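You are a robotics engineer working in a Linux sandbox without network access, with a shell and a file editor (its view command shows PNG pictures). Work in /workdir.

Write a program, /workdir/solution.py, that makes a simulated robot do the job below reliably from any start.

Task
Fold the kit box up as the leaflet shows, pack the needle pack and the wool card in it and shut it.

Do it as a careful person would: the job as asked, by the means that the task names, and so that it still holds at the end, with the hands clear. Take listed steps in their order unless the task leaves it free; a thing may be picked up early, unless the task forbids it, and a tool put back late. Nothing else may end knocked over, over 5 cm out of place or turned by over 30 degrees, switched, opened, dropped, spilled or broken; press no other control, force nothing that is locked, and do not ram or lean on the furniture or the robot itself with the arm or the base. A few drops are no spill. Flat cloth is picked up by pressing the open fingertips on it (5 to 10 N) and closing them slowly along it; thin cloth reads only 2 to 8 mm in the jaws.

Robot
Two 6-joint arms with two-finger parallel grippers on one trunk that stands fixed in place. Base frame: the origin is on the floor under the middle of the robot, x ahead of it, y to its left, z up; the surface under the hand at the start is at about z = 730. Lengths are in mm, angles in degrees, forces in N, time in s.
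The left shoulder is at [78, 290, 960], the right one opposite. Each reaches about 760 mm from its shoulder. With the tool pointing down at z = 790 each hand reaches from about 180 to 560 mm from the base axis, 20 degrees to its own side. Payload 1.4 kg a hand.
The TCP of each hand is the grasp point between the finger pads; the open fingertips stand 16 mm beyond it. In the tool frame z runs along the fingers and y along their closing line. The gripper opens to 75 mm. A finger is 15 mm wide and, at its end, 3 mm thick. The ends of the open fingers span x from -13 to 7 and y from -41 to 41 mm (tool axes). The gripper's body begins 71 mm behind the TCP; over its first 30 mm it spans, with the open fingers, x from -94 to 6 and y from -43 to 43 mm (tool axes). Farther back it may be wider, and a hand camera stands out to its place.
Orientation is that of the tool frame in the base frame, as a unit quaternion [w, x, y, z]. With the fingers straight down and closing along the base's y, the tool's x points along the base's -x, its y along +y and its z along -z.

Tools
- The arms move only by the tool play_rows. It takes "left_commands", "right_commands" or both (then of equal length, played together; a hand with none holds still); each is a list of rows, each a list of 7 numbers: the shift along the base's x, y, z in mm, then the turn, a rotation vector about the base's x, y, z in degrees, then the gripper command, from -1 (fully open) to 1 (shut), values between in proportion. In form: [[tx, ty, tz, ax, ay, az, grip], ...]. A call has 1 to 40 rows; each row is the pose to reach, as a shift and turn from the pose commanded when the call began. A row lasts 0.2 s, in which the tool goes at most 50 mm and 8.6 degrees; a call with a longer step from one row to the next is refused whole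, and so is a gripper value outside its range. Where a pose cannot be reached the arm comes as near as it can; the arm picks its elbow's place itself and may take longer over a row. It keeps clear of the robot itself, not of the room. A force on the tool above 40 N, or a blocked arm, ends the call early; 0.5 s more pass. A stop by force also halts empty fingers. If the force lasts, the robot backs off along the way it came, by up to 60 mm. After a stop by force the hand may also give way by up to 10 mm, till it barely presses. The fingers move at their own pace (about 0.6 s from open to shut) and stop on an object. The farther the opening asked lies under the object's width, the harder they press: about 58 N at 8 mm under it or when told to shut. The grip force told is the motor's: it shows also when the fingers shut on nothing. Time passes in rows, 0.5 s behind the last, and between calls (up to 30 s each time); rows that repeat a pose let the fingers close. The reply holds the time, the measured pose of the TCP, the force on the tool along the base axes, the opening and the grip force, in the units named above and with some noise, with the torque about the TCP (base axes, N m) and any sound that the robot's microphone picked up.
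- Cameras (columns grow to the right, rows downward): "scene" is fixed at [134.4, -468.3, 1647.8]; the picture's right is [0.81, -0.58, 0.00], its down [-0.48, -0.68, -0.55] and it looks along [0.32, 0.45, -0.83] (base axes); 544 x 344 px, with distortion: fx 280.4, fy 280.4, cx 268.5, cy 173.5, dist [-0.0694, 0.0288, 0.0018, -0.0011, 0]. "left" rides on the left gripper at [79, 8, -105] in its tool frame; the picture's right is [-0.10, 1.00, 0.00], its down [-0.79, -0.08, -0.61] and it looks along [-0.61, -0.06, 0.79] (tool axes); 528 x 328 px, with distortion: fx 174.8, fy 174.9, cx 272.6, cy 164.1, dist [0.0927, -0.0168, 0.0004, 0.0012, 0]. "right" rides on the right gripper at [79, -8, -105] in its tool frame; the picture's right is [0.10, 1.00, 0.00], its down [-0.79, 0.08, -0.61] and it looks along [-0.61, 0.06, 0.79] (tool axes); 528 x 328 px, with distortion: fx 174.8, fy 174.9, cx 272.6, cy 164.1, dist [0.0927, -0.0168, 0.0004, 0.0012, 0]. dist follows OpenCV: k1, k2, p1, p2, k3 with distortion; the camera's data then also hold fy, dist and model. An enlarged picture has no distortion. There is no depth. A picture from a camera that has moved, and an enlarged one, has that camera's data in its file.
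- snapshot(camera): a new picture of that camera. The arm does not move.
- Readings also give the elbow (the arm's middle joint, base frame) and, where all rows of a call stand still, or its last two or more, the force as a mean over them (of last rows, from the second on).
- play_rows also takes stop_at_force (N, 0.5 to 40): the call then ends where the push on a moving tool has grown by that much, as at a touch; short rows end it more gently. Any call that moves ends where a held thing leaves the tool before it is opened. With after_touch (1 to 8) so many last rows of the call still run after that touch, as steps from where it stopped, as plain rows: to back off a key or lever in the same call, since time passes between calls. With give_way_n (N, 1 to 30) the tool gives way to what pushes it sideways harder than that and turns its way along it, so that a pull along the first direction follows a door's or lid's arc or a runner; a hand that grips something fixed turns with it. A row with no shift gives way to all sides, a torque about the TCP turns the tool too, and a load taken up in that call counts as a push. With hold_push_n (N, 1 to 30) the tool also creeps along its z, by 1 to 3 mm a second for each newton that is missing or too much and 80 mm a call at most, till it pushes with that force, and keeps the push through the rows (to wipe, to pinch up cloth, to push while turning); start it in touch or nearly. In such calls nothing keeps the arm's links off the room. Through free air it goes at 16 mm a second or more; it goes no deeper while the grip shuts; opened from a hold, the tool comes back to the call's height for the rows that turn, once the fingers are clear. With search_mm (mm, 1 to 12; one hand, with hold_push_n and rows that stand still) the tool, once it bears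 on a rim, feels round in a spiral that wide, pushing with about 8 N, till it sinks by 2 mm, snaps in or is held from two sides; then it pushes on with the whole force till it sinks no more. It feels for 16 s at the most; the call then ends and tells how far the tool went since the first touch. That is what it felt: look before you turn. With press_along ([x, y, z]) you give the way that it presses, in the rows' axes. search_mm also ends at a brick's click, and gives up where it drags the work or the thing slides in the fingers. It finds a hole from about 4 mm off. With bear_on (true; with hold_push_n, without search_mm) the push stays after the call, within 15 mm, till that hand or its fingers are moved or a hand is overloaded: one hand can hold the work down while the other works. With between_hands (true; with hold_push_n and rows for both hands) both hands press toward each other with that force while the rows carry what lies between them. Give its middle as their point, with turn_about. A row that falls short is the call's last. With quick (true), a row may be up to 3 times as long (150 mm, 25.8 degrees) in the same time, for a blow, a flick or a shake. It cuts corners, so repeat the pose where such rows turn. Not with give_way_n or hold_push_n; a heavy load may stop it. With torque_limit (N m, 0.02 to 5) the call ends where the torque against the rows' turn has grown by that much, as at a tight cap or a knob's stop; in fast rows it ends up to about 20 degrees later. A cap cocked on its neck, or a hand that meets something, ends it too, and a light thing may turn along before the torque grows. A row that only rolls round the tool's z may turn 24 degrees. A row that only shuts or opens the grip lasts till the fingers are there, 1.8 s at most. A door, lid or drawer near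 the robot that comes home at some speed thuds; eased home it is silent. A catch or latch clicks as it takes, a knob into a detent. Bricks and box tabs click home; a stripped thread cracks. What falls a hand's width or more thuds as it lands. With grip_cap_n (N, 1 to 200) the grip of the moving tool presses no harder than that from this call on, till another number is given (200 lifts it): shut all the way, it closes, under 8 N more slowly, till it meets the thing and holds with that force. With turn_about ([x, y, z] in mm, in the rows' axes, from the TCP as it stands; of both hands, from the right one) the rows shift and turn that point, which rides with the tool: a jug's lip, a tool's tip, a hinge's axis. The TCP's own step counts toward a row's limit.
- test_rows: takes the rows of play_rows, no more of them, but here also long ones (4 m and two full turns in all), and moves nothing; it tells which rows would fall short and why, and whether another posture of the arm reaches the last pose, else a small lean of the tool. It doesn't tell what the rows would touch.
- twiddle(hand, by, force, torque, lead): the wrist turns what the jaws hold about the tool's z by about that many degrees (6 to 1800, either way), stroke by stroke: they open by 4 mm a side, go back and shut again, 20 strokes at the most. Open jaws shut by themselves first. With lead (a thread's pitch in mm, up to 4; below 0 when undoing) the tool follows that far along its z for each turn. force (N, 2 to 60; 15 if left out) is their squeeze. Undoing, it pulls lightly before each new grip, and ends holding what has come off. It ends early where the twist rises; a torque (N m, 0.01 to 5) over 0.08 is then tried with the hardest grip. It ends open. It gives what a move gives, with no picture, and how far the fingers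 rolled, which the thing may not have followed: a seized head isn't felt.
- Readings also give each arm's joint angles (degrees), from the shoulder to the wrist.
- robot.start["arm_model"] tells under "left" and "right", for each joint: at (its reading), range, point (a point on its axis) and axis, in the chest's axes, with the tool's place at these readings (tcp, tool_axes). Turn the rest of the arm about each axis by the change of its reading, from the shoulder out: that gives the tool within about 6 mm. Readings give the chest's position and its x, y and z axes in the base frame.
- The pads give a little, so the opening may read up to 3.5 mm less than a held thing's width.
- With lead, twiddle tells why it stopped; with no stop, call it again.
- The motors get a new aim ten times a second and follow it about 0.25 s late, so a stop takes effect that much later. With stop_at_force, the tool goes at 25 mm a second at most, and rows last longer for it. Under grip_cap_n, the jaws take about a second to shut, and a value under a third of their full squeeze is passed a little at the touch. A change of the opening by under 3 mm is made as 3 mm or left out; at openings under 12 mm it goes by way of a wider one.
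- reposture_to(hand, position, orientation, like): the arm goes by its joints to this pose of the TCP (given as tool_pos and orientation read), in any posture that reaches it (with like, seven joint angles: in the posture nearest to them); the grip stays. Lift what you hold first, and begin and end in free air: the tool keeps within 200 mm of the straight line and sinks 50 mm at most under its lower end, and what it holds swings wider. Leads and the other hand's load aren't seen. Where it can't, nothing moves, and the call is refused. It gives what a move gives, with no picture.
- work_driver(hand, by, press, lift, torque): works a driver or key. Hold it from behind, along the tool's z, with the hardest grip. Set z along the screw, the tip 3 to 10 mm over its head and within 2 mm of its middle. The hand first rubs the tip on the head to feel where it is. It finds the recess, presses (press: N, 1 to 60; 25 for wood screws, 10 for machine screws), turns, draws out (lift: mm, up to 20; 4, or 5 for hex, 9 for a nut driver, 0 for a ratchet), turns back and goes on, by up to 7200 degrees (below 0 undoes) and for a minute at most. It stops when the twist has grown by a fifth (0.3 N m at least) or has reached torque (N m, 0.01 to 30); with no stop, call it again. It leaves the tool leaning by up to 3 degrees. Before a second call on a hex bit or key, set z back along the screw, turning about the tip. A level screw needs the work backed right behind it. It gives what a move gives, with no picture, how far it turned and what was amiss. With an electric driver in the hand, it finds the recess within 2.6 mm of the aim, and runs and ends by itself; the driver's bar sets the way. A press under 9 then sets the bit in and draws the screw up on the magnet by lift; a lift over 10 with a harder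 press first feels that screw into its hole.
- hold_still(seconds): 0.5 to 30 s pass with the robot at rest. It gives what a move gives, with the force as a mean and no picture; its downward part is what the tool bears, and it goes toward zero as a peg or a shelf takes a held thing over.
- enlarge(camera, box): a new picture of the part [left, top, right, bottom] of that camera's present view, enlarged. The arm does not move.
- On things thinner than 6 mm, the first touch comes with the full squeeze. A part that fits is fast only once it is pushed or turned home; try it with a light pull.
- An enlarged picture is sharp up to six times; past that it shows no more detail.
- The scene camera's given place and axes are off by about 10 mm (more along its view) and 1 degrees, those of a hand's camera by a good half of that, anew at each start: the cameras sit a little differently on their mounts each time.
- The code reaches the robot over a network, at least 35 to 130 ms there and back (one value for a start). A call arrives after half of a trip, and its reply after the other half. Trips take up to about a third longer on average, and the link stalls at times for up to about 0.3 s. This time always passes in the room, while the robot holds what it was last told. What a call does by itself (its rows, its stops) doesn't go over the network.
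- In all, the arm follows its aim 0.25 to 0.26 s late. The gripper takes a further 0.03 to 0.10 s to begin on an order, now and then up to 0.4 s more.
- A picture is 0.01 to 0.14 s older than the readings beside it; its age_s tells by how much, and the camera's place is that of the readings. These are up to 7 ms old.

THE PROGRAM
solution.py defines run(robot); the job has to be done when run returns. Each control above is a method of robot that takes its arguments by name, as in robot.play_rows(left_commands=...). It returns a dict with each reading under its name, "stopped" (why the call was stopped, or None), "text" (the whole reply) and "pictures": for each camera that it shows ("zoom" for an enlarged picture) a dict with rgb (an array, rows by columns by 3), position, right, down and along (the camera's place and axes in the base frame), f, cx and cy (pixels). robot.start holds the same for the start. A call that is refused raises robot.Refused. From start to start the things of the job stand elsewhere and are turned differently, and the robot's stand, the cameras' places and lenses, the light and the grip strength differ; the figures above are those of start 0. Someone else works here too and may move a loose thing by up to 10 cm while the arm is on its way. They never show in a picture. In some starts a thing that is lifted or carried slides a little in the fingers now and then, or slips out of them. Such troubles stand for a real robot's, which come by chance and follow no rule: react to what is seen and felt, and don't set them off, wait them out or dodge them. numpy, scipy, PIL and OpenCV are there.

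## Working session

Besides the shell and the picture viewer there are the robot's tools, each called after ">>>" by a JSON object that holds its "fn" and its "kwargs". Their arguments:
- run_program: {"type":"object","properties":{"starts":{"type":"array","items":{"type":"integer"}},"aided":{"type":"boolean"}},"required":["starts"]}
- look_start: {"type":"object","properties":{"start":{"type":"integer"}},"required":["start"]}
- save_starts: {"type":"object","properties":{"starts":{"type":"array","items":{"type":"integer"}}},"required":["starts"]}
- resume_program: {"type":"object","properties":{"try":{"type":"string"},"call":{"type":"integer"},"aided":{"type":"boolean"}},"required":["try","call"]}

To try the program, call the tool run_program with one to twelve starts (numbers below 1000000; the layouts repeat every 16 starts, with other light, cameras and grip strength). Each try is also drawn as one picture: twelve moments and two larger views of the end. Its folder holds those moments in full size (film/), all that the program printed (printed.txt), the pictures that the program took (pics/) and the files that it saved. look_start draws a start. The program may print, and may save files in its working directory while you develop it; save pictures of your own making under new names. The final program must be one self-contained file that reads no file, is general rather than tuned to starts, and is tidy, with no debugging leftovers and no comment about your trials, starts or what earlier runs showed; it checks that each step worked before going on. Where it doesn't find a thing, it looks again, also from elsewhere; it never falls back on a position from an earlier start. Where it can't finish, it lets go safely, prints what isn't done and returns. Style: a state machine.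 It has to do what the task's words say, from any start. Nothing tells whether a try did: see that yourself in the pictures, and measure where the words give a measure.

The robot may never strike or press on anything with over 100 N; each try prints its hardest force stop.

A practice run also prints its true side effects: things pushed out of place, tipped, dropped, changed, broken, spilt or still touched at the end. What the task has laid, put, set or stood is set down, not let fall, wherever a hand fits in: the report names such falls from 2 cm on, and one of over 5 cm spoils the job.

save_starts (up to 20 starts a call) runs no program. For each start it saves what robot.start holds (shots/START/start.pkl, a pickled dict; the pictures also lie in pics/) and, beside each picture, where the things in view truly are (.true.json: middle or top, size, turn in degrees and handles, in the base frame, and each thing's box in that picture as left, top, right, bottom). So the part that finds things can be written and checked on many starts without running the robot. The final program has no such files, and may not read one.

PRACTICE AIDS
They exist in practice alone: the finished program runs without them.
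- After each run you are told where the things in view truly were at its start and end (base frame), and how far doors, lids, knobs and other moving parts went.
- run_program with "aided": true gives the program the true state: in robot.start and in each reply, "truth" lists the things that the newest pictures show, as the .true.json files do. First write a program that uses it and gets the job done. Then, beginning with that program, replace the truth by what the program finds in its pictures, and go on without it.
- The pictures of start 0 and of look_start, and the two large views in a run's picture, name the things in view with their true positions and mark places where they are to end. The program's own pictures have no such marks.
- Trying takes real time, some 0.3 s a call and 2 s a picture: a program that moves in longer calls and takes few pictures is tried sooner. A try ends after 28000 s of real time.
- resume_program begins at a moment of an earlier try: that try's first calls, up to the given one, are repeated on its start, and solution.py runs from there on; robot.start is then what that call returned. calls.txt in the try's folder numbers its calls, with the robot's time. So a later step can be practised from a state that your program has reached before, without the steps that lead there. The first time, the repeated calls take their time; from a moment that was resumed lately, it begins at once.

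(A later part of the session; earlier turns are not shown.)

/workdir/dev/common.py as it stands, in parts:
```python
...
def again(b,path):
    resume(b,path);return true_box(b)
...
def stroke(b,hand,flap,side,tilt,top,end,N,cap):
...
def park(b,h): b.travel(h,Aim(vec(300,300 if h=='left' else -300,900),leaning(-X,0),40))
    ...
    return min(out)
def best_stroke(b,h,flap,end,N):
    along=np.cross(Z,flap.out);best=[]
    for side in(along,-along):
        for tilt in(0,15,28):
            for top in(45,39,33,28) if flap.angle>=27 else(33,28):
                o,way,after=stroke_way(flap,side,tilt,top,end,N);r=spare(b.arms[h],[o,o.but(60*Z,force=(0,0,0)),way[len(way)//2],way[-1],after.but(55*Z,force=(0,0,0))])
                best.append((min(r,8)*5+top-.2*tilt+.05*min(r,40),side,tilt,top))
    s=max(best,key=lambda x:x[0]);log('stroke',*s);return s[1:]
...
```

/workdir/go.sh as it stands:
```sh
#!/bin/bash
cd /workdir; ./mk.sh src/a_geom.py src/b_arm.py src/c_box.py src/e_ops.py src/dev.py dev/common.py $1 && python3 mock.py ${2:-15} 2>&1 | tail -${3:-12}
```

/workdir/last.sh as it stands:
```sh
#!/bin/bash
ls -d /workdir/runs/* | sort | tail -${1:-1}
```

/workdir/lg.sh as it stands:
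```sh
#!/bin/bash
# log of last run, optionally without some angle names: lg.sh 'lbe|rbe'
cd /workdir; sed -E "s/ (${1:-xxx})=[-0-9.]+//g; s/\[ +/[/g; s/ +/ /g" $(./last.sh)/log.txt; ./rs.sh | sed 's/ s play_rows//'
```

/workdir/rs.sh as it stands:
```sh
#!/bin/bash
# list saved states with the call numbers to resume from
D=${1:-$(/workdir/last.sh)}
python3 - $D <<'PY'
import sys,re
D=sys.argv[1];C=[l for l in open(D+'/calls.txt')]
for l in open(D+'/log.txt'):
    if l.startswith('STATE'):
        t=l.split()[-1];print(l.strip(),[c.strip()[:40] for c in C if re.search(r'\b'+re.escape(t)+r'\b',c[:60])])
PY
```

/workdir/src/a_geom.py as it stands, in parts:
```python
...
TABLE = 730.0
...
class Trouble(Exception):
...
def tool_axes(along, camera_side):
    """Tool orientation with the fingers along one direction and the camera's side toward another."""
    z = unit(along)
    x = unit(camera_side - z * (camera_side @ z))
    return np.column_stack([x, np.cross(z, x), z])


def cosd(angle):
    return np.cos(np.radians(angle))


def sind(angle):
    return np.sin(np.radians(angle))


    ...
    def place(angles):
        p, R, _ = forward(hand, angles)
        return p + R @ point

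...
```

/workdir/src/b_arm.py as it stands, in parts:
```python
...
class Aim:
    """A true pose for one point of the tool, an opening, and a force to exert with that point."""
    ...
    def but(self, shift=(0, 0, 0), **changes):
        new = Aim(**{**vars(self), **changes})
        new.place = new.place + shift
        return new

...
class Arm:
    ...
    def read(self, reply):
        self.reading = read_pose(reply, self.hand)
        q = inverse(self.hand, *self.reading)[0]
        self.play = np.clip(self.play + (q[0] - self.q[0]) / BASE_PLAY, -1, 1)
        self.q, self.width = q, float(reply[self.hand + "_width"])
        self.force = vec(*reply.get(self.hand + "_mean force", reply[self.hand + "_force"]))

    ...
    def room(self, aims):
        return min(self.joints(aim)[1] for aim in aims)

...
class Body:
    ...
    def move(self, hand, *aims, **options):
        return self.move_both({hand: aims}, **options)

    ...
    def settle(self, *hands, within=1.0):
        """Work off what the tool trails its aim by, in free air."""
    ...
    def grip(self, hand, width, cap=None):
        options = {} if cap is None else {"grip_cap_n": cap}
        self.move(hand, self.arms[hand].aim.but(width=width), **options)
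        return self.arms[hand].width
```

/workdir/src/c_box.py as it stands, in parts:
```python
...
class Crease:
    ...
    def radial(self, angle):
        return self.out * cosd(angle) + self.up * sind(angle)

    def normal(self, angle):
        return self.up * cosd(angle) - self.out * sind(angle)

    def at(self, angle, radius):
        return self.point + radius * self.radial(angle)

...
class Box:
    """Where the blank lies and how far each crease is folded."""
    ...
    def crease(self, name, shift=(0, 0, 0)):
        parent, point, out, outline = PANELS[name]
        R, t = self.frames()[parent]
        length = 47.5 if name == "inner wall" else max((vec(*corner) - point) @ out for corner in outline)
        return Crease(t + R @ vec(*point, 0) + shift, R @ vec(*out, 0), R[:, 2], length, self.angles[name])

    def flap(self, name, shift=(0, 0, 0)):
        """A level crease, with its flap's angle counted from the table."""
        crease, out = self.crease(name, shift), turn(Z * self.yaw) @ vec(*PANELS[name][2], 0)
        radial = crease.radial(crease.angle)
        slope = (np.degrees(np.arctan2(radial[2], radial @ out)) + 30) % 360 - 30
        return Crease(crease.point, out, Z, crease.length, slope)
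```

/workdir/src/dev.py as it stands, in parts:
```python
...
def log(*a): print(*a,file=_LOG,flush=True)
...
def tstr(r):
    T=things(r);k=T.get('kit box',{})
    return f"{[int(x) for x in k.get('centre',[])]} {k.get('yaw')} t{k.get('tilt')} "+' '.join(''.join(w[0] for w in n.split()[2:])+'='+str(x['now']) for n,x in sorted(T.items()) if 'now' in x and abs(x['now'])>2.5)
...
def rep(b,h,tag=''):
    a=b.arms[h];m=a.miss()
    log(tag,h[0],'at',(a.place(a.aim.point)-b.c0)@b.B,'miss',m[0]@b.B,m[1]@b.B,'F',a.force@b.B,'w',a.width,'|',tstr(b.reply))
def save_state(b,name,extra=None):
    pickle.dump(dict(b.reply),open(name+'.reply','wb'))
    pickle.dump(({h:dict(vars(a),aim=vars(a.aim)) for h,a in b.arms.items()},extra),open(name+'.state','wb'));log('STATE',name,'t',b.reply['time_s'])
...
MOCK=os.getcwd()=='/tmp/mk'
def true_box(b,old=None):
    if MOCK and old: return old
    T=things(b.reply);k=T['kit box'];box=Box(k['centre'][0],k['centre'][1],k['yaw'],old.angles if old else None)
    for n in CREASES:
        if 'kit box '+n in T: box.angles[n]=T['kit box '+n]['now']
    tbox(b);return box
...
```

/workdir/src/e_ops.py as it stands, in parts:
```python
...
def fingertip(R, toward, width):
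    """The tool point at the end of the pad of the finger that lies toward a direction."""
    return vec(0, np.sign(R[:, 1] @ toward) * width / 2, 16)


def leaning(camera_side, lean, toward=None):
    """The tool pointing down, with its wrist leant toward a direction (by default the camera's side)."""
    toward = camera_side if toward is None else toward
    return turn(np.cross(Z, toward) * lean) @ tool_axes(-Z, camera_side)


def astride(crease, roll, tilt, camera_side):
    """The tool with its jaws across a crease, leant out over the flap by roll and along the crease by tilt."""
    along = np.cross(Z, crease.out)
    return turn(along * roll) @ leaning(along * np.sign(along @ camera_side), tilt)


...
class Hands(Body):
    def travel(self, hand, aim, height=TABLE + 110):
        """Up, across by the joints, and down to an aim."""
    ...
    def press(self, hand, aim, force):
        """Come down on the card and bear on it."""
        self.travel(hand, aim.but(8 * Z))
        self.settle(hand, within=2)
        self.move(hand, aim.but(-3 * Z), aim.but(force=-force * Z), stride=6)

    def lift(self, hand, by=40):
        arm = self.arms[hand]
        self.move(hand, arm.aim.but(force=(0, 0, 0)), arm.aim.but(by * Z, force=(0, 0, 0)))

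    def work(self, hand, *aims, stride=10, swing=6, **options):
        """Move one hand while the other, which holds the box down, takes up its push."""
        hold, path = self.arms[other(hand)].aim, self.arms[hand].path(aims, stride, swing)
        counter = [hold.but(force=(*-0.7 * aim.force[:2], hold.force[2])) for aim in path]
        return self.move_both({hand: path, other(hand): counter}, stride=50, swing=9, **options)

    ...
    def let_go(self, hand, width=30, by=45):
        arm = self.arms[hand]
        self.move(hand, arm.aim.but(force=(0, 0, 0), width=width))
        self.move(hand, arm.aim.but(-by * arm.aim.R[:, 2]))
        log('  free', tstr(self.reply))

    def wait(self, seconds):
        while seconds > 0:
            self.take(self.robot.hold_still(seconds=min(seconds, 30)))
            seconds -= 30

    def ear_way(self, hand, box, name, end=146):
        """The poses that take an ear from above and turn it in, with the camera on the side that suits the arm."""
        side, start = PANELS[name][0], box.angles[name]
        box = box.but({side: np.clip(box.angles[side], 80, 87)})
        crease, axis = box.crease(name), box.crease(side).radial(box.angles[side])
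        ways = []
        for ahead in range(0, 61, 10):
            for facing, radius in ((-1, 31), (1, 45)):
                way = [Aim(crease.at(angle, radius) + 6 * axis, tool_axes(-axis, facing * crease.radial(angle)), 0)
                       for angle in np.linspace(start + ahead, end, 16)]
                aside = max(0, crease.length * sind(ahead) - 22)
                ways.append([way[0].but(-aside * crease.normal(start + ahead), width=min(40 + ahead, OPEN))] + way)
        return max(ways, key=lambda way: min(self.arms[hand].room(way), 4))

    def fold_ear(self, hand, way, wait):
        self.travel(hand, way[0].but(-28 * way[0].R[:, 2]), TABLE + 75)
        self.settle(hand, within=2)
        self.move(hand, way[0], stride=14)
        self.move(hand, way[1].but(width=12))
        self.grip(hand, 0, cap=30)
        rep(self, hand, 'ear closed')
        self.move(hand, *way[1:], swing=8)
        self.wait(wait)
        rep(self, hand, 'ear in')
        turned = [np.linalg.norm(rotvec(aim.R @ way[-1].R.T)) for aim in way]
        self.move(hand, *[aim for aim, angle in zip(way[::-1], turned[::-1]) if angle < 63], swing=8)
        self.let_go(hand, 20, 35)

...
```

>>> {"fn": "resume_program", "kwargs": {"try": "057_start15", "call": 545, "aided": true}}

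```text
start 15: the program ran to its end; ended at 1011 s after 90 calls; force stops 0; side effects: kit box flap is still touched; picture: runs/058_start15/film.png
truly, at the start (base frame, mm): kit box middle [443.0, 50.0, 731.0], turned -23.0 degrees; needle pack middle [490.0, -221.0, 740.0], turned -45.0 degrees; kit box inside top [443.0, 52.0, 733.0], turned -23.0 degrees; wool card middle [515.0, 435.0, 739.0], turned -1.0 degrees; kit box left back ear middle [379.0, 187.0, 731.0], turned to 0.0 degrees (shut 90.0, open 0.0); kit box left lid wing middle [427.0, 276.0, 731.0], turned to 0.0 degrees (shut 90.0, open 0.0); kit box back wall middle [482.0, 144.0, 731.0], turned to -0.0 degrees (shut 90.0, open 0.0); kit box left side middle [339.0, 93.0, 731.0], turned to -0.0 degrees (shut 90.0, open 0.0); kit box lid middle [520.0, 234.0, 731.0], turned to 0.0 degrees (shut 90.0, open 0.0); kit box left front ear middle [300.0, -1.0, 731.0], turned to -0.0 degrees (shut 90.0, open 0.0); kit box inner wall middle [381.0, -97.0, 731.0], turned to -0.0 degrees (shut 90.0, open 0.0); kit box wall top middle [392.0, -71.0, 731.0], turned to -0.0 degrees (shut 90.0, open 0.0); kit box front wall middle [403.0, -44.0, 731.0], turned to -0.0 degrees (shut 90.0, open 0.0); kit box lid flap middle [556.0, 319.0, 731.0], turned to 0.0 degrees (shut 90.0, open 0.0); kit box right back ear middle [585.0, 100.0, 731.0], turned to 0.0 degrees (shut 90.0, open 0.0); kit box right lid wing middle [615.0, 197.0, 731.0], turned to 0.0 degrees (shut 90.0, open 0.0)
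truly, at the end (base frame, mm): kit box middle [411.0, -38.0, 731.0], turned -3.0 degrees; needle pack middle [489.0, -231.0, 740.0], turned -39.0 degrees; kit box inside top [411.0, -37.0, 733.0], turned -3.0 degrees; wool card middle [515.0, 435.0, 739.0], turned -1.0 degrees; kit box lid flap middle [422.0, 171.0, 877.0], turned to 70.0 degrees (shut 90.0, open 0.0); kit box wall top middle [407.0, -112.0, 783.0], turned to 80.7 degrees (shut 90.0, open 0.0); kit box inner wall middle [407.0, -108.0, 758.0], turned to 98.4 degrees (shut 90.0, open 0.0); kit box front wall middle [407.0, -115.0, 757.0], turned to 89.5 degrees (shut 90.0, open 0.0); kit box lid middle [420.0, 133.0, 806.0], turned to 22.7 degrees (shut 90.0, open 0.0); kit box left front ear middle [350.0, -109.0, 758.0], turned to 89.9 degrees (shut 90.0, open 0.0); kit box right front ear middle [465.0, -115.0, 758.0], turned to 89.6 degrees (shut 90.0, open 0.0); kit box left side middle [324.0, -34.0, 757.0], turned to 88.7 degrees (shut 90.0, open 0.0); kit box right side middle [498.0, -43.0, 757.0], turned to 89.0 degrees (shut 90.0, open 0.0); kit box left lid wing middle [335.0, 125.0, 821.0], turned to 83.5 degrees (shut 90.0, open 0.0); kit box left back ear middle [356.0, 40.0, 758.0], turned to 85.0 degrees (shut 90.0, open 0.0); kit box right back ear middle [473.0, 34.0, 757.0], turned to 84.6 degrees (shut 90.0, open 0.0)
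truly, parts that move: kit box left back ear turns from 90 (shut) to 0 (open) degrees: 0 at the start, 0 to 87.9 on the way, 85 at the end; kit box left lid wing turns from 90 (shut) to 0 (open) degrees: 0 at the start, 0 to 150.6 on the way, 83.5 at the end; kit box back wall turns from 90 (shut) to 0 (open) degrees: -0 at the start, -0.3 to 69.4 on the way, 24.7 at the end; kit box left side turns from 90 (shut) to 0 (open) degrees: -0 at the start, -0 to 89.4 on the way, 88.7 at the end; kit box lid turns from 90 (shut) to 0 (open) degrees: 0 at the start, 0 to 50.6 on the way, 22.7 at the end; kit box left front ear turns from 90 (shut) to 0 (open) degrees: -0 at the start, -0 to 89.9 on the way, 89.9 at the end; kit box inner wall turns from 90 (shut) to 0 (open) degrees: -0 at the start, -0 to 98.6 on the way, 98.4 at the end; kit box wall top turns from 90 (shut) to 0 (open) degrees: -0 at the start, -0 to 80.7 on the way, 80.7 at the end
```

```bash
cd /workdir && ./lg.sh 'fw|iw|wt|lfe|rfe' | sed -E 's/ t0//; s/; the commanded pose is now the measured one//; s/stroke [0-9.]+/stroke/'; cp $(./last.sh)/z0.png v/a.png
```

```text
stroke [-0. 1. -0.] 0 33
held l at [-63.7 202.8 -4.3] miss [6.8 0.2 9. ] [-0.1 -1.2 0.2] F [-1.2 -0.3 22.4] w 44.9 | [408, -38, 732] -1.0 lbe=79.5 llw=62.4 ls=89.4 lf=97.0 rbe=83.2 rlw=88.5 rs=89.2
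 free [409, -38, 732] -1.0 lbe=79.5 llw=30.8 ls=89.4 lf=97.0 rbe=83.2 rlw=88.5 rs=89.2
stroke [0. 1. -0.] 28 39
held l at [-85.2 209. 8.3] miss [30.2 -6. -3.6] [-1.3 -7.9 0.1] F [-1.7 -1.1 26.8] w 29.4 | [408, -38, 732] -2.0 lbe=79.5 llw=82.6 ls=89.4 lf=97.0 rbe=83.2 rlw=88.4 rs=89.2
 free [410, -40, 732] -3.0 lbe=79.5 llw=45.6 ls=89.4 lf=97.0 rbe=83.2 rlw=88.4 rs=89.2
stroke [-0.1 -1. 0. ] 0 33
held l at [-56.8 208.1 -2.4] miss [7.8 -5.1 7.1] [-3.3 -1.6 0. ] F [-2.6 -4.3 26.9] w 15.2 | [411, -38, 732] -2.0 lbe=79.5 llw=141.8 ls=89.4 lf=97.3 rbe=83.1 rlw=88.4 rs=89.2
 free [411, -39, 731] -3.0 lbe=79.5 llw=75.7 ls=89.4 lf=87.0 rbe=83.1 rlw=88.4 rs=89.2
stroke [0.1 1. -0. ] 15 33
held l at [-44.2 203.9 -3.4] miss [6.3 -0.9 8.1] [-0. -1.6 0. ] F [3.2 -1.3 26.1] w 19.1 | [411, -39, 732] -3.0 lbe=79.5 llw=150.6 ls=89.4 lf=87.0 rbe=83.1 rlw=88.4 rs=89.2
 free [411, -39, 732] -3.0 lbe=79.5 llw=83.5 ls=89.4 lf=87.0 rbe=83.1 rlw=88.4 rs=89.2
STATE winged t 967.1
closed l at [-17.1 272.5 21.5] miss [2.1 1.2 1.9] [0.1 -0.4 -0.2] F [0. -0.4 0.6] w 2.3 | [411, -39, 731] -3.0 lbe=79.5 llw=83.5 ls=89.4 lf=89.2 rbe=83.1 rs=89.2
seized 22 l at [-17.1 271.7 21.2] miss [2.1 -1.2 0.3] [0.1 -0.4 -0.1] F [-2. 1.5 2.3] w 2.0 | [411, -39, 731] -3.0 lbe=79.5 llw=83.5 ls=89.4 lf=89.4 rbe=83.1 rs=89.2
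lift l at [-17.8 244.3 108.7] miss [2.8 -2.4 4.6] [0. -0.6 -0.5] F [-1. 1.1 -2.4] w 2.0 | [411, -39, 731] -3.0 bw=17.6 lbe=79.6 llw=83.5 ls=89.3 l=12.4 lf=74.1 rbe=83.1 rs=89.2
lift l at [-17.6 183.8 167.5] miss [2.6 1.2 5.2] [0.7 -0.8 -0.5] F [-2.2 2.1 -2.6] w 2.0 | [411, -38, 731] -3.0 bw=25.4 lbe=80.6 llw=83.5 ls=88.4 l=36.0 lf=56.2 rbe=83.1 rs=89.2
 free [411, -38, 731] -3.0 bw=6.0 lbe=81.1 llw=83.5 ls=88.6 l=12.7 lf=77.7 rbe=83.1 rs=89.2
upright l at [-17.4 22. 173. ] miss [2.4 5.6 -1.8] [1. 0.1 -0.1] F [-1.3 1.4 0.1] w 45.5 | [411, -38, 731] -3.0 bw=69.4 lbe=87.9 llw=83.5 ls=88.6 l=50.6 lf=37.1 rbe=88.0 rs=89.0
[411, -38, 731] -3.0 lbe=85.0 llw=83.5 ls=88.7 l=22.7 lf=70.0 rbe=84.6 rlw=88.4 rs=89.0
STATE open t 1010.6
STATE winged t 967.1 ['610 967.1']
STATE open t 1010.6 ['633 1010.6']
```

View /workdir/v/a.png

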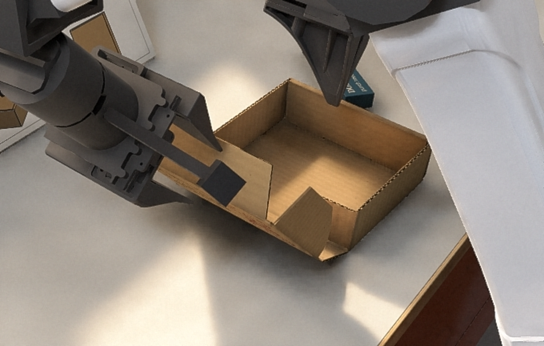

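```bash
cd /workdir && python3 - <<'EOF'
s=open('src/e_ops.py').read()
s=s.replace("for facing, radius in ((-1, 31), (1, 45)):","for facing, radius in ((-1, 43), (1, 47)):").replace("def ear_way(self, hand, box, name, end=146)","def ear_way(self, hand, box, name, end=157)")
s=s.replace("np.clip(box.angles[side], 80, 87)","np.clip(box.angles[side], 80, 89)").replace("if angle < 63]","if angle < 68]")
open('src/e_ops.py','w').write(s)
s=open('dev/common.py').read()
s=s.replace("def best_stroke(b,h,flap,end,N):","def best_stroke(b,h,flap,end,N,sides=(1,-1)):").replace("for side in(along,-along):","for side in[along*k for k in sides]:").replace("for tilt in(0,15,28):","for tilt in(0,15):")
s+='''def wing_way(box,name,bw,lid,lead):
    B=box.but({'back wall':bw,'lid':lid,name:90});c=B.crease(name);f=B.flap('lid');along=f.radial(f.angle);n=f.normal(f.angle)
    return Aim(c.point+10*along+22*n,tool_axes(-n*cosd(lead)-along*sind(lead),along),0)
'''
open('dev/common.py','w').write(s)
EOF
cat > dev/e39.py <<'EOF'
def run(robot):
    b=Hands(robot);box=again(b,'058_start15/winged');h='left';o='right';side=-box.away
    if MOCK: box=Box(411,-39,-3,box.angles).but({'left side':89,'right side':89,'left back ear':80,'right back ear':83,'left lid wing':83,'lid flap':87})
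    names=[f'{s} back ear' for s in('left','right')];ways=[b.ear_way(h,box,n) for n in names];log([(b.arms[h].room(w),w[0].width) for w in ways])
    b.press(o,Aim(box.place(0,-73,55),leaning(side,20,-box.back),0),12)
    for n in names:
        box=true_box(b,box);b.fold_ear(h,b.ear_way(h,box,n),5)
    b.lift(o,50);park(b,o)
    for name,sh,end,sides in(('left lid wing',-10*Y,167,(-1,)),('lid flap',-15*X,173,(1,-1))):
        box=true_box(b,box);f=box.flap(name,sh);stroke(b,h,f,*best_stroke(b,h,f,end,25,sides),end,25,20)
    save_state(b,'winged');box=true_box(b,box);sh=-15*box.away
    b.press(o,Aim(box.place(0,-10,3),leaning(side,20,-box.back),0),12)
    name='right lid wing';way=[wing_way(box,name,a,min(a/2,8),22) for a in np.linspace(0,44,8)];log([round(b.arms[h].room([a])) for a in way])
    b.travel(h,way[0].but(-32*way[0].R[:,2],width=26),TABLE+70);b.settle(h,within=2);b.move(h,way[0].but(width=26));b.grip(h,0,cap=30)
    b.move(h,*way[:4]);rep(b,h,'lift');b.move(h,*way[4:]);b.wait(2);rep(b,h,'lift')
    b.move(h,*way[6:2:-1]);b.let_go(h,22,45)
    box=true_box(b,box)
    if MOCK: box.angles['back wall']=22
    bw,lid=box.angles['back wall'],box.angles['lid'];R=astride(box.flap('lid'),48,0,side);way=[]
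    for a in np.linspace(bw,91,8):
        f=box.but({'back wall':a,'lid':lid+min(9,(a-bw)/3)}).flap('lid',sh);n=f.normal(f.angle);slope=max(62,f.angle)
        way.append(Aim(f.at(f.angle,143)-1.5*n-20*f.radial(slope),R,0,fingertip(R,-box.back,6),min((a-bw)/20,1.3)*n-np.clip((55-f.angle)/10,0,2)*f.radial(f.angle)))
    b.travel(h,way[0].but(25*box.back,force=(0,0,0)),TABLE+150);b.settle(h,within=2);b.work(h,*way[:4],stride=25);rep(b,h,'half');b.work(h,*way[4:],stride=25);b.wait(4);rep(b,h,'upright')
    b.work(h,*[w.but(force=w.force*.3) for w in way[:1:-1]],stride=25);b.move(h,b.arms[h].aim.but(40*box.back,force=(0,0,0)));b.lift(o,90);log(tstr(b.reply));save_state(b,'open')
EOF
./go.sh dev/e39.py 058_start15/winged; grep -E '^(\[|stroke)' /tmp/mk/log.txt
```

```text
  File "/workdir/mock.py", line 36, in <module>
    r=Robot(sys.argv[1]);G['run'](r);print('mock ok',r.n,'calls')
                         ~~~~~~~~^^^
  File "/workdir/solution.py", line 850, in run
    b.move(h,*way[:4]);rep(b,h,'lift');b.move(h,*way[4:]);b.wait(2);rep(b,h,'lift')
                                       ~~~~~~^^^^^^^^^^^^
  File "/workdir/solution.py", line 262, in move
    return self.move_both({hand: aims}, **options)
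           ~~~~~~~~~~~~~~^^^^^^^^^^^^^^^^^^^^^^^^^
  File "/workdir/solution.py", line 270, in move_both
    raise Trouble(f"the {hand} hand cannot reach a pose that it needs")
<run_path>.Trouble: the left hand cannot reach a pose that it needs
[(np.float64(37.01964515110804), 40), (np.float64(18.94761104992358), 40)]
stroke 70.41258529503293 [ 0.1  1.  -0. ] 15 33
stroke 85.53918553244267 [-1.   0.1  0. ] 0 45
[37, 38, 30, 22, 14, 3, -13, -27]
```

```bash
cd /workdir && ls && ls runs | tail -5 && cat go.sh && wc -l src/*.py dev/common.py dev/e39.py mock.py
```

```text
__pycache__
cal.pkl
cal2.pkl
dev
geo.py
go.sh
last.sh
lg.sh
log.txt
mk.sh
mock.py
mont.py
pics
rs.sh
runs
shots
solution.py
src
start0
t.py
t2.py
t3.py
t4.py
t5.py
t6.py
t7.py
v
054_start15
055_start15
056_start15
057_start15
058_start15
#!/bin/bash
cd /workdir; ./mk.sh src/a_geom.py src/b_arm.py src/c_box.py src/e_ops.py src/dev.py dev/common.py $1 && python3 mock.py ${2:-15} 2>&1 | tail -${3:-12}
  137 src/a_geom.py
  185 src/b_arm.py
  105 src/c_box.py
   64 src/dev.py
  245 src/e_ops.py
   99 dev/common.py
   24 dev/e39.py
   36 mock.py
  895 total
```

```bash
cd /workdir && cat src/a_geom.py src/b_arm.py src/c_box.py
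```

```text
import re

import cv2
import numpy as np
from scipy.ndimage import map_coordinates
from scipy.optimize import least_squares
from scipy.spatial.transform import Rotation

X, Y, Z = np.eye(3)
DOWN = np.diag([-1.0, 1.0, -1.0])
TABLE = 730.0
HANDS = ("left", "right")


class Trouble(Exception):
    """A step cannot be done or has not worked."""


# ---------------------------------------------------------------- geometry

def vec(*values):
    return np.array(values, float)


def unit(v):
    return np.asarray(v, float) / np.linalg.norm(v)


def turn(rotvec):
    """Rotation matrix of a rotation vector in degrees."""
    x, y, z = np.radians(rotvec)
    angle = np.sqrt(x * x + y * y + z * z)
    if angle < 1e-12:
        return np.eye(3)
    k = np.array([[0, -z, y], [z, 0, -x], [-y, x, 0]]) / angle
    return np.eye(3) + np.sin(angle) * k + (1 - np.cos(angle)) * k @ k


def rotvec(R):
    return np.degrees(Rotation.from_matrix(R).as_rotvec())


def tool_axes(along, camera_side):
    """Tool orientation with the fingers along one direction and the camera's side toward another."""
    z = unit(along)
    x = unit(camera_side - z * (camera_side @ z))
    return np.column_stack([x, np.cross(z, x), z])


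def cosd(angle):
    return np.cos(np.radians(angle))


def sind(angle):
    return np.sin(np.radians(angle))


def heading(angle):
    return vec(np.cos(np.radians(angle)), np.sin(np.radians(angle)), 0)


def wrapped(angle):
    return (angle + 180) % 360 - 180


# ---------------------------------------------------------------- arm kinematics

JOINT_RANGE = vec([-148, 173], [-88, 118], [2, 175], [-88, 88], [2, 178], [-118, 118])
UPPER_ARM, FOREARM, FOREARM_BEND, WRIST_LINK = 264.0, 252.24, 13.76, 73.5
WRIST_IN_TOOL = vec(-44, 0, -166.5)
STIFFNESS = vec(70, 68, 68, 9.6, 9.6, 9.6)          # N m per radian
FRICTION_LAG = vec(0.15, 0.65, 0.55, 0.4, 0.38, 0.35)  # degrees
BASE_PLAY = 0.13                                   # degrees, in the first joint


def arm_foot(hand):
    return vec(60, 300 if hand == "left" else -300, 960)


def forward(hand, q):
    """Tool pose and the points shoulder, elbow, first and second wrist joint."""
    sign = -1 if hand == "left" else 1
    out = heading(sign * q[0])

    def link(angle):
        return out * np.sin(np.radians(angle)) + Z * np.cos(np.radians(angle))

    pitch = q[1] + q[2] + q[3]
    shoulder = arm_foot(hand) + 20 * out
    elbow = shoulder + UPPER_ARM * link(q[1])
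    wrist = elbow + FOREARM * link(q[1] + q[2] - FOREARM_BEND)
    centre = wrist + WRIST_LINK * link(pitch)
    axis = link(pitch - 90)
    R = np.column_stack([-axis, vec(-out[1], out[0], 0), link(pitch)])
    R = turn(axis * sign * (90 - q[4])) @ R @ turn(Z * sign * q[5])
    return centre - R @ WRIST_IN_TOOL, R, (shoulder, elbow, wrist, centre)


def inverse(hand, p, R):
    """Joint angles for a tool pose, and the room left to the nearest limit (degrees or mm)."""
    sign = -1 if hand == "left" else 1
    centre = p + R @ WRIST_IN_TOOL - arm_foot(hand)
    swing = np.degrees(np.arctan2(centre[1], centre[0]))
    out = heading(swing)

    def link(angle):
        return out * np.sin(np.radians(angle)) + Z * np.cos(np.radians(angle))

    z = R[:, 2]
    pitch = np.degrees(np.arctan2(z @ out, z[2])) % 360
    wrist = centre - WRIST_LINK * link(pitch) - 20 * out
    reach = np.linalg.norm(wrist)
    bend = np.arccos(np.clip((reach ** 2 - UPPER_ARM ** 2 - FOREARM ** 2) / (2 * UPPER_ARM * FOREARM), -1, 1))
    q2 = np.degrees(np.arctan2(wrist @ out, wrist[2])
                    - np.arctan2(FOREARM * np.sin(bend), UPPER_ARM + FOREARM * np.cos(bend)))
    q3 = np.degrees(bend) + FOREARM_BEND
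    axis = link(pitch - 90)
    side = np.degrees(np.arctan2(np.cross(link(pitch), z) @ axis, link(pitch) @ z))
    roll = (turn(axis * side) @ np.column_stack([-axis, vec(-out[1], out[0], 0), link(pitch)])).T @ R
    q = vec(sign * swing, q2, q3, pitch - q2 - q3, 90 - sign * side,
            sign * np.degrees(np.arctan2(roll[1, 0], roll[0, 0])))
    return q, min(np.min(q - JOINT_RANGE[:, 0]), np.min(JOINT_RANGE[:, 1] - q), UPPER_ARM + FOREARM - reach)


def torques(hand, q, point, force):
    """Joint torques (N m) with which a point of the tool exerts a force."""
    def place(angles):
        p, R, _ = forward(hand, angles)
        return p + R @ point

    here = place(q)
    return vec(*[(place(q + 0.01 * e) - here) @ force for e in np.eye(6)]) / np.radians(0.01) / 1000


def read_pose(reply, hand):
    w, x, y, z = reply[hand + "_orientation"]
    return vec(*reply[hand + "_tool_pos"]), Rotation.from_quat([x, y, z, w]).as_matrix()


# ---------------------------------------------------------------- motion

TIP = vec(0, 0, 16)
OPEN = 75.0


class Aim:
    """A true pose for one point of the tool, an opening, and a force to exert with that point."""

    def __init__(self, place, R, width=None, point=TIP, force=(0, 0, 0)):
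        self.place, self.R, self.width = np.asarray(place, float), R, width
        self.point, self.force = np.asarray(point, float), np.asarray(force, float)

    @property
    def tcp(self):
        return self.place - self.R @ self.point

    def but(self, shift=(0, 0, 0), **changes):
        new = Aim(**{**vars(self), **changes})
        new.place = new.place + shift
        return new

    def about(self, point):
        return self.but(place=self.tcp + self.R @ point, point=point)

    def steps_to(self, goal, stride, swing):
        start = self.about(goal.point)
        rotation = rotvec(goal.R @ start.R.T)
        count = int(np.ceil(max(np.linalg.norm(goal.place - start.place) / stride, np.linalg.norm(rotation) / swing,
                                np.linalg.norm(goal.force - start.force) / 5, 1e-6)))
        width = start.width if goal.width is None else goal.width
        return [Aim(start.place + (goal.place - start.place) * t, turn(rotation * t) @ start.R, width, goal.point,
                    start.force + (goal.force - start.force) * t) for t in np.arange(1, count + 1) / count]


class Arm:
    """One arm: how its readings relate to the truth, and what it was last told."""

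    def __init__(self, hand, reply):
        self.hand = hand
        self.errors = np.zeros(18)   # joint zeros, the foot's shift and turn, the camera's shift and turn
        self.command = read_pose(reply, hand)
        self.q = inverse(hand, *self.command)[0]
        self.play = 0.0
        self.drift = np.zeros(6)
        self.trim = np.zeros(6)
        self.read(reply)
        self.aim = Aim(*self.pose(), self.width, np.zeros(3))

    def read(self, reply):
        self.reading = read_pose(reply, self.hand)
        q = inverse(self.hand, *self.reading)[0]
        self.play = np.clip(self.play + (q[0] - self.q[0]) / BASE_PLAY, -1, 1)
        self.q, self.width = q, float(reply[self.hand + "_width"])
        self.force = vec(*reply.get(self.hand + "_mean force", reply[self.hand + "_force"]))

    def true_pose(self, q, play, errors):
        p, R, _ = forward(self.hand, q + errors[:6] - BASE_PLAY * play * np.eye(6)[0])
        foot, tilt = arm_foot(self.hand), turn(errors[9:12])
        return foot + errors[6:9] + tilt @ (p - foot), tilt @ R

    def pose(self):
        return self.true_pose(self.q, self.play, self.errors)

    def place(self, point=TIP):
        p, R = self.pose()
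        return p + R @ point

    def joints(self, aim):
        foot, tilt = arm_foot(self.hand), turn(self.errors[9:12])
        q, room = inverse(self.hand, foot + tilt.T @ (aim.tcp - foot - self.errors[6:9]), tilt.T @ aim.R)
        q = q - self.errors[:6]
        return q, min(room, np.min(q - JOINT_RANGE[:, 0]), np.min(JOINT_RANGE[:, 1] - q))

    def room(self, aims):
        return min(self.joints(aim)[1] for aim in aims)

    def path(self, aims, stride=30, swing=6):
        steps = [self.aim]
        for aim in aims:
            steps += steps[-1].steps_to(aim, stride, swing)
        return steps[1:]

    def order(self, aim):
        """The pose to command so that friction and the soft joints leave the tool at the aim."""
        q = self.joints(aim)[0]
        self.drift = np.clip(self.drift + (q - self.joints(self.aim)[0]) / 0.15, -1, 1)
        self.aim = aim
        lead = FRICTION_LAG * self.drift + self.trim
        lead[0] += BASE_PLAY * self.drift[0]
        if aim.force.any():
            lead += np.degrees(torques(self.hand, q, aim.point, aim.force) / STIFFNESS)
        return forward(self.hand, q + lead)[:2]

    def miss(self):
        p, R = self.pose()
        return self.aim.place - p - R @ self.aim.point, rotvec(self.aim.R @ R.T)

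    def correct(self):
        lag = self.joints(self.aim)[0] - self.q
        lag[0] += BASE_PLAY * self.play
        off = abs(lag) > vec(0.07, 0.08, 0.1, 0.2, 0.2, 0.3)
        self.drift[off] = np.sign(lag[off])
        self.trim[off] = np.clip(self.trim + lag, -2.5, 2.5)[off]


class Body:
    """Both arms, moved along true poses."""

    def __init__(self, robot):
        self.robot = robot
        self.arms = {hand: Arm(hand, robot.start) for hand in HANDS}
        self.reply = robot.start
        self.carrying = False

    def take(self, reply):
        self.reply = reply
        for arm in self.arms.values():
            arm.read(reply)
        return reply

    def move(self, hand, *aims, **options):
        return self.move_both({hand: aims}, **options)

    def move_both(self, aims, stride=30, swing=6, **options):
        """Play the ways; False if the robot stopped on them."""
        paths = {hand: self.arms[hand].path(way, stride, swing) for hand, way in aims.items()}
        for hand, path in paths.items():
            if self.arms[hand].room(path) < 0.5:
                log([(a.place, self.arms[hand].joints(a)[0]) for a in path if self.arms[hand].room([a]) < .5][0])
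                raise Trouble(f"the {hand} hand cannot reach a pose that it needs")
        count = max(map(len, paths.values()))
        for first in range(0, count, 20):
            if not self.play({hand: [path[min(i, len(path) - 1)] for i in range(first, min(first + 20, count))]
                              for hand, path in paths.items()}, options):
                return False
        return True

    def play(self, paths, options):
        arms = [self.arms[hand] for hand in paths]
        poses, steps_done = [[arm.command for arm in arms]], []
        rows = {arm.hand + "_commands": [] for arm in arms}
        for index, aims in enumerate(zip(*paths.values())):
            goals = [arm.order(aim) for arm, aim in zip(arms, aims)]
            steps = [(p - p0, rotvec(R @ R0.T)) for (p0, R0), (p, R) in zip(poses[-1], goals)]
            parts = 1 + int(max(max(np.linalg.norm(d) / 48, np.linalg.norm(r) / 8.4) for d, r in steps))
            for t in np.arange(1, parts + 1) / parts:
                steps_done.append(index)
                for arm, (p0, R0), (d, r) in zip(arms, poses[-1], steps):
                    row = [*(p0 + d * t - arm.command[0]), *rotvec(turn(r * t) @ R0 @ arm.command[1].T),
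                           np.clip(1 - 2 * arm.aim.width / OPEN, -1, 1)]
                    rows[arm.hand + "_commands"].append([float(v) for v in row])
            poses.append(goals)
        reply = self.take(self.robot.play_rows(**rows, **options))
        stopped = reply["stopped"] or ""
        short = "approached as far as" in reply["text"]
        for arm, goal in zip(arms, poses[-1]):
            arm.command = arm.reading if stopped or short else goal
        if "left the tool" in stopped and not self.carrying:
            row = re.search(r"row (\d+)", stopped)
            first = steps_done[min(int(row.group(1)), len(steps_done)) - 1] if row else -1
            return self.play({hand: path[first:] for hand, path in paths.items()}, options)
        if stopped or short:
            for arm in arms:
                arm.aim = Aim(*arm.pose(), arm.aim.width, np.zeros(3))
                arm.drift[:] = arm.trim[:] = 0
        return not (stopped or short)

    def settle(self, *hands, within=1.0):
        """Work off what the tool trails its aim by, in free air."""
        for _ in range(4):
            late = [self.arms[hand] for hand in hands
                    if any(np.linalg.norm(m) > within * k for m, k in zip(self.arms[hand].miss(), (1, 0.8)))]
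            if not late:
                return
            for arm in late:
                arm.correct()
            self.play({arm.hand: [arm.aim] for arm in late}, {})

    def grip(self, hand, width, cap=None):
        options = {} if cap is None else {"grip_cap_n": cap}
        self.move(hand, self.arms[hand].aim.but(width=width), **options)
        return self.arms[hand].width


# ---------------------------------------------------------------- the box

CARD = 3.0


def mirrored(outline):
    return [(-u, v) for u, v in outline[::-1]]


_SIDE = [(86.5, -73.4), (137.5, -73.4), (137.5, 73.4), (86.5, 73.4)]
_FRONT_EAR = [(89.8, -132.3), (126, -132.3), (135.7, -113), (135.7, -73.4), (89.8, -73.4)]
_BACK_EAR = [(90, 73.4), (136, 73.4), (136, 111.3), (125.7, 131), (90, 131)]
_WING = [(82, 133.5), (83.3, 133.5), (91.3, 135.4), (99.5, 141), (107.6, 150.4), (116.6, 163.8), (125.3, 180.3),
         (125.6, 246.6), (82, 263.4)]
_INNER = [(30, -182), (32, -184.9), (63.5, -184.9), (65, -182), (80.5, -182), (83.8, -134.5)]

# name: parent, a point on the crease, the way out from the crease, outline; all on the flat blank,
# with u across it and v toward the lid
PANELS = {
    "floor": (None, (0, 0), (0, 1), [(-86.5, -76.5), (86.5, -76.5), (86.5, 76.5), (-86.5, 76.5)]),
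    "left side": ("floor", (-86.5, 0), (-1, 0), mirrored(_SIDE)),
    "right side": ("floor", (86.5, 0), (1, 0), _SIDE),
    "left front ear": ("left side", (-113, -73.4), (0, -1), mirrored(_FRONT_EAR)),
    "right front ear": ("right side", (113, -73.4), (0, -1), _FRONT_EAR),
    "left back ear": ("left side", (-113, 73.4), (0, 1), mirrored(_BACK_EAR)),
    "right back ear": ("right side", (113, 73.4), (0, 1), _BACK_EAR),
    "front wall": ("floor", (0, -76.5), (0, -1), [(-88.2, -127.5), (88.2, -127.5), (88.2, -76.5), (-88.2, -76.5)]),
    "wall top": ("front wall", (0, -127.5), (0, -1),
                 [(-84.2, -134.5), (84.2, -134.5), (84.2, -127.5), (-84.2, -127.5)]),
    "inner wall": ("wall top", (0, -134.5), (0, -1), _INNER + mirrored(_INNER)),
    "back wall": ("floor", (0, 76.5), (0, 1), [(-86.5, 76.5), (86.5, 76.5), (86.5, 127.5), (-86.5, 127.5)]),
    "lid": ("back wall", (0, 127.5), (0, 1), [(-83.3, 127.5), (83.3, 127.5), (83.3, 270.5), (-83.3, 270.5)]),
    "left lid wing": ("lid", (-82, 213), (-1, 0), mirrored(_WING)),
    "right lid wing": ("lid", (82, 213), (1, 0), _WING),
    "lid flap": ("lid", (0, 270.5), (0, 1), [(-77.4, 270.5), (77.4, 270.5), (66, 312.5), (-66, 312.5)]),
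}
CREASES = list(PANELS)[1:]


class Crease:
    """A crease in space: a point on it, the way its flap would lie unfolded, and its parent's inner normal."""

    def __init__(self, point, out, up, length, angle):
        self.point, self.out, self.up, self.length, self.angle = point, out, up, length, angle

    def radial(self, angle):
        return self.out * cosd(angle) + self.up * sind(angle)

    def normal(self, angle):
        return self.up * cosd(angle) - self.out * sind(angle)

    def at(self, angle, radius):
        return self.point + radius * self.radial(angle)

    def angle_of(self, place):
        return np.degrees(np.arctan2((place - self.point) @ self.up, (place - self.point) @ self.out)) % 360


class Box:
    """Where the blank lies and how far each crease is folded."""

    def __init__(self, x, y, yaw, angles=None):
        self.x, self.y, self.yaw = x, y, yaw
        self.angles = dict(angles or {name: 0.0 for name in CREASES})

    def but(self, angles):
        return Box(self.x, self.y, self.yaw, {**self.angles, **angles})

    @property
    def back(self):
        return heading(self.yaw + 90)

    @property
    def away(self):
        return heading(self.yaw) * np.sign(cosd(self.yaw))

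    def place(self, away, back, up=0.0):
        return vec(self.x, self.y, TABLE + up) + away * self.away + back * self.back

    def frames(self):
        """For each panel the turn and shift that take flat blank points (u, v, 0) into the base frame."""
        frames = {}
        for name, (parent, point, (du, dv), _) in PANELS.items():
            if parent is None:
                frames[name] = turn(Z * self.yaw), vec(self.x, self.y, TABLE + CARD / 2)
                continue
            R, t = frames[parent]
            fold, pivot = turn(vec(dv, -du, 0) * self.angles[name]), vec(*point, 0)
            frames[name] = R @ fold, t + R @ (pivot - fold @ pivot)
        return frames

    def crease(self, name, shift=(0, 0, 0)):
        parent, point, out, outline = PANELS[name]
        R, t = self.frames()[parent]
        length = 47.5 if name == "inner wall" else max((vec(*corner) - point) @ out for corner in outline)
        return Crease(t + R @ vec(*point, 0) + shift, R @ vec(*out, 0), R[:, 2], length, self.angles[name])

    def flap(self, name, shift=(0, 0, 0)):
        """A level crease, with its flap's angle counted from the table."""
        crease, out = self.crease(name, shift), turn(Z * self.yaw) @ vec(*PANELS[name][2], 0)
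        radial = crease.radial(crease.angle)
        slope = (np.degrees(np.arctan2(radial[2], radial @ out)) + 30) % 360 - 30
        return Crease(crease.point, out, Z, crease.length, slope)
```

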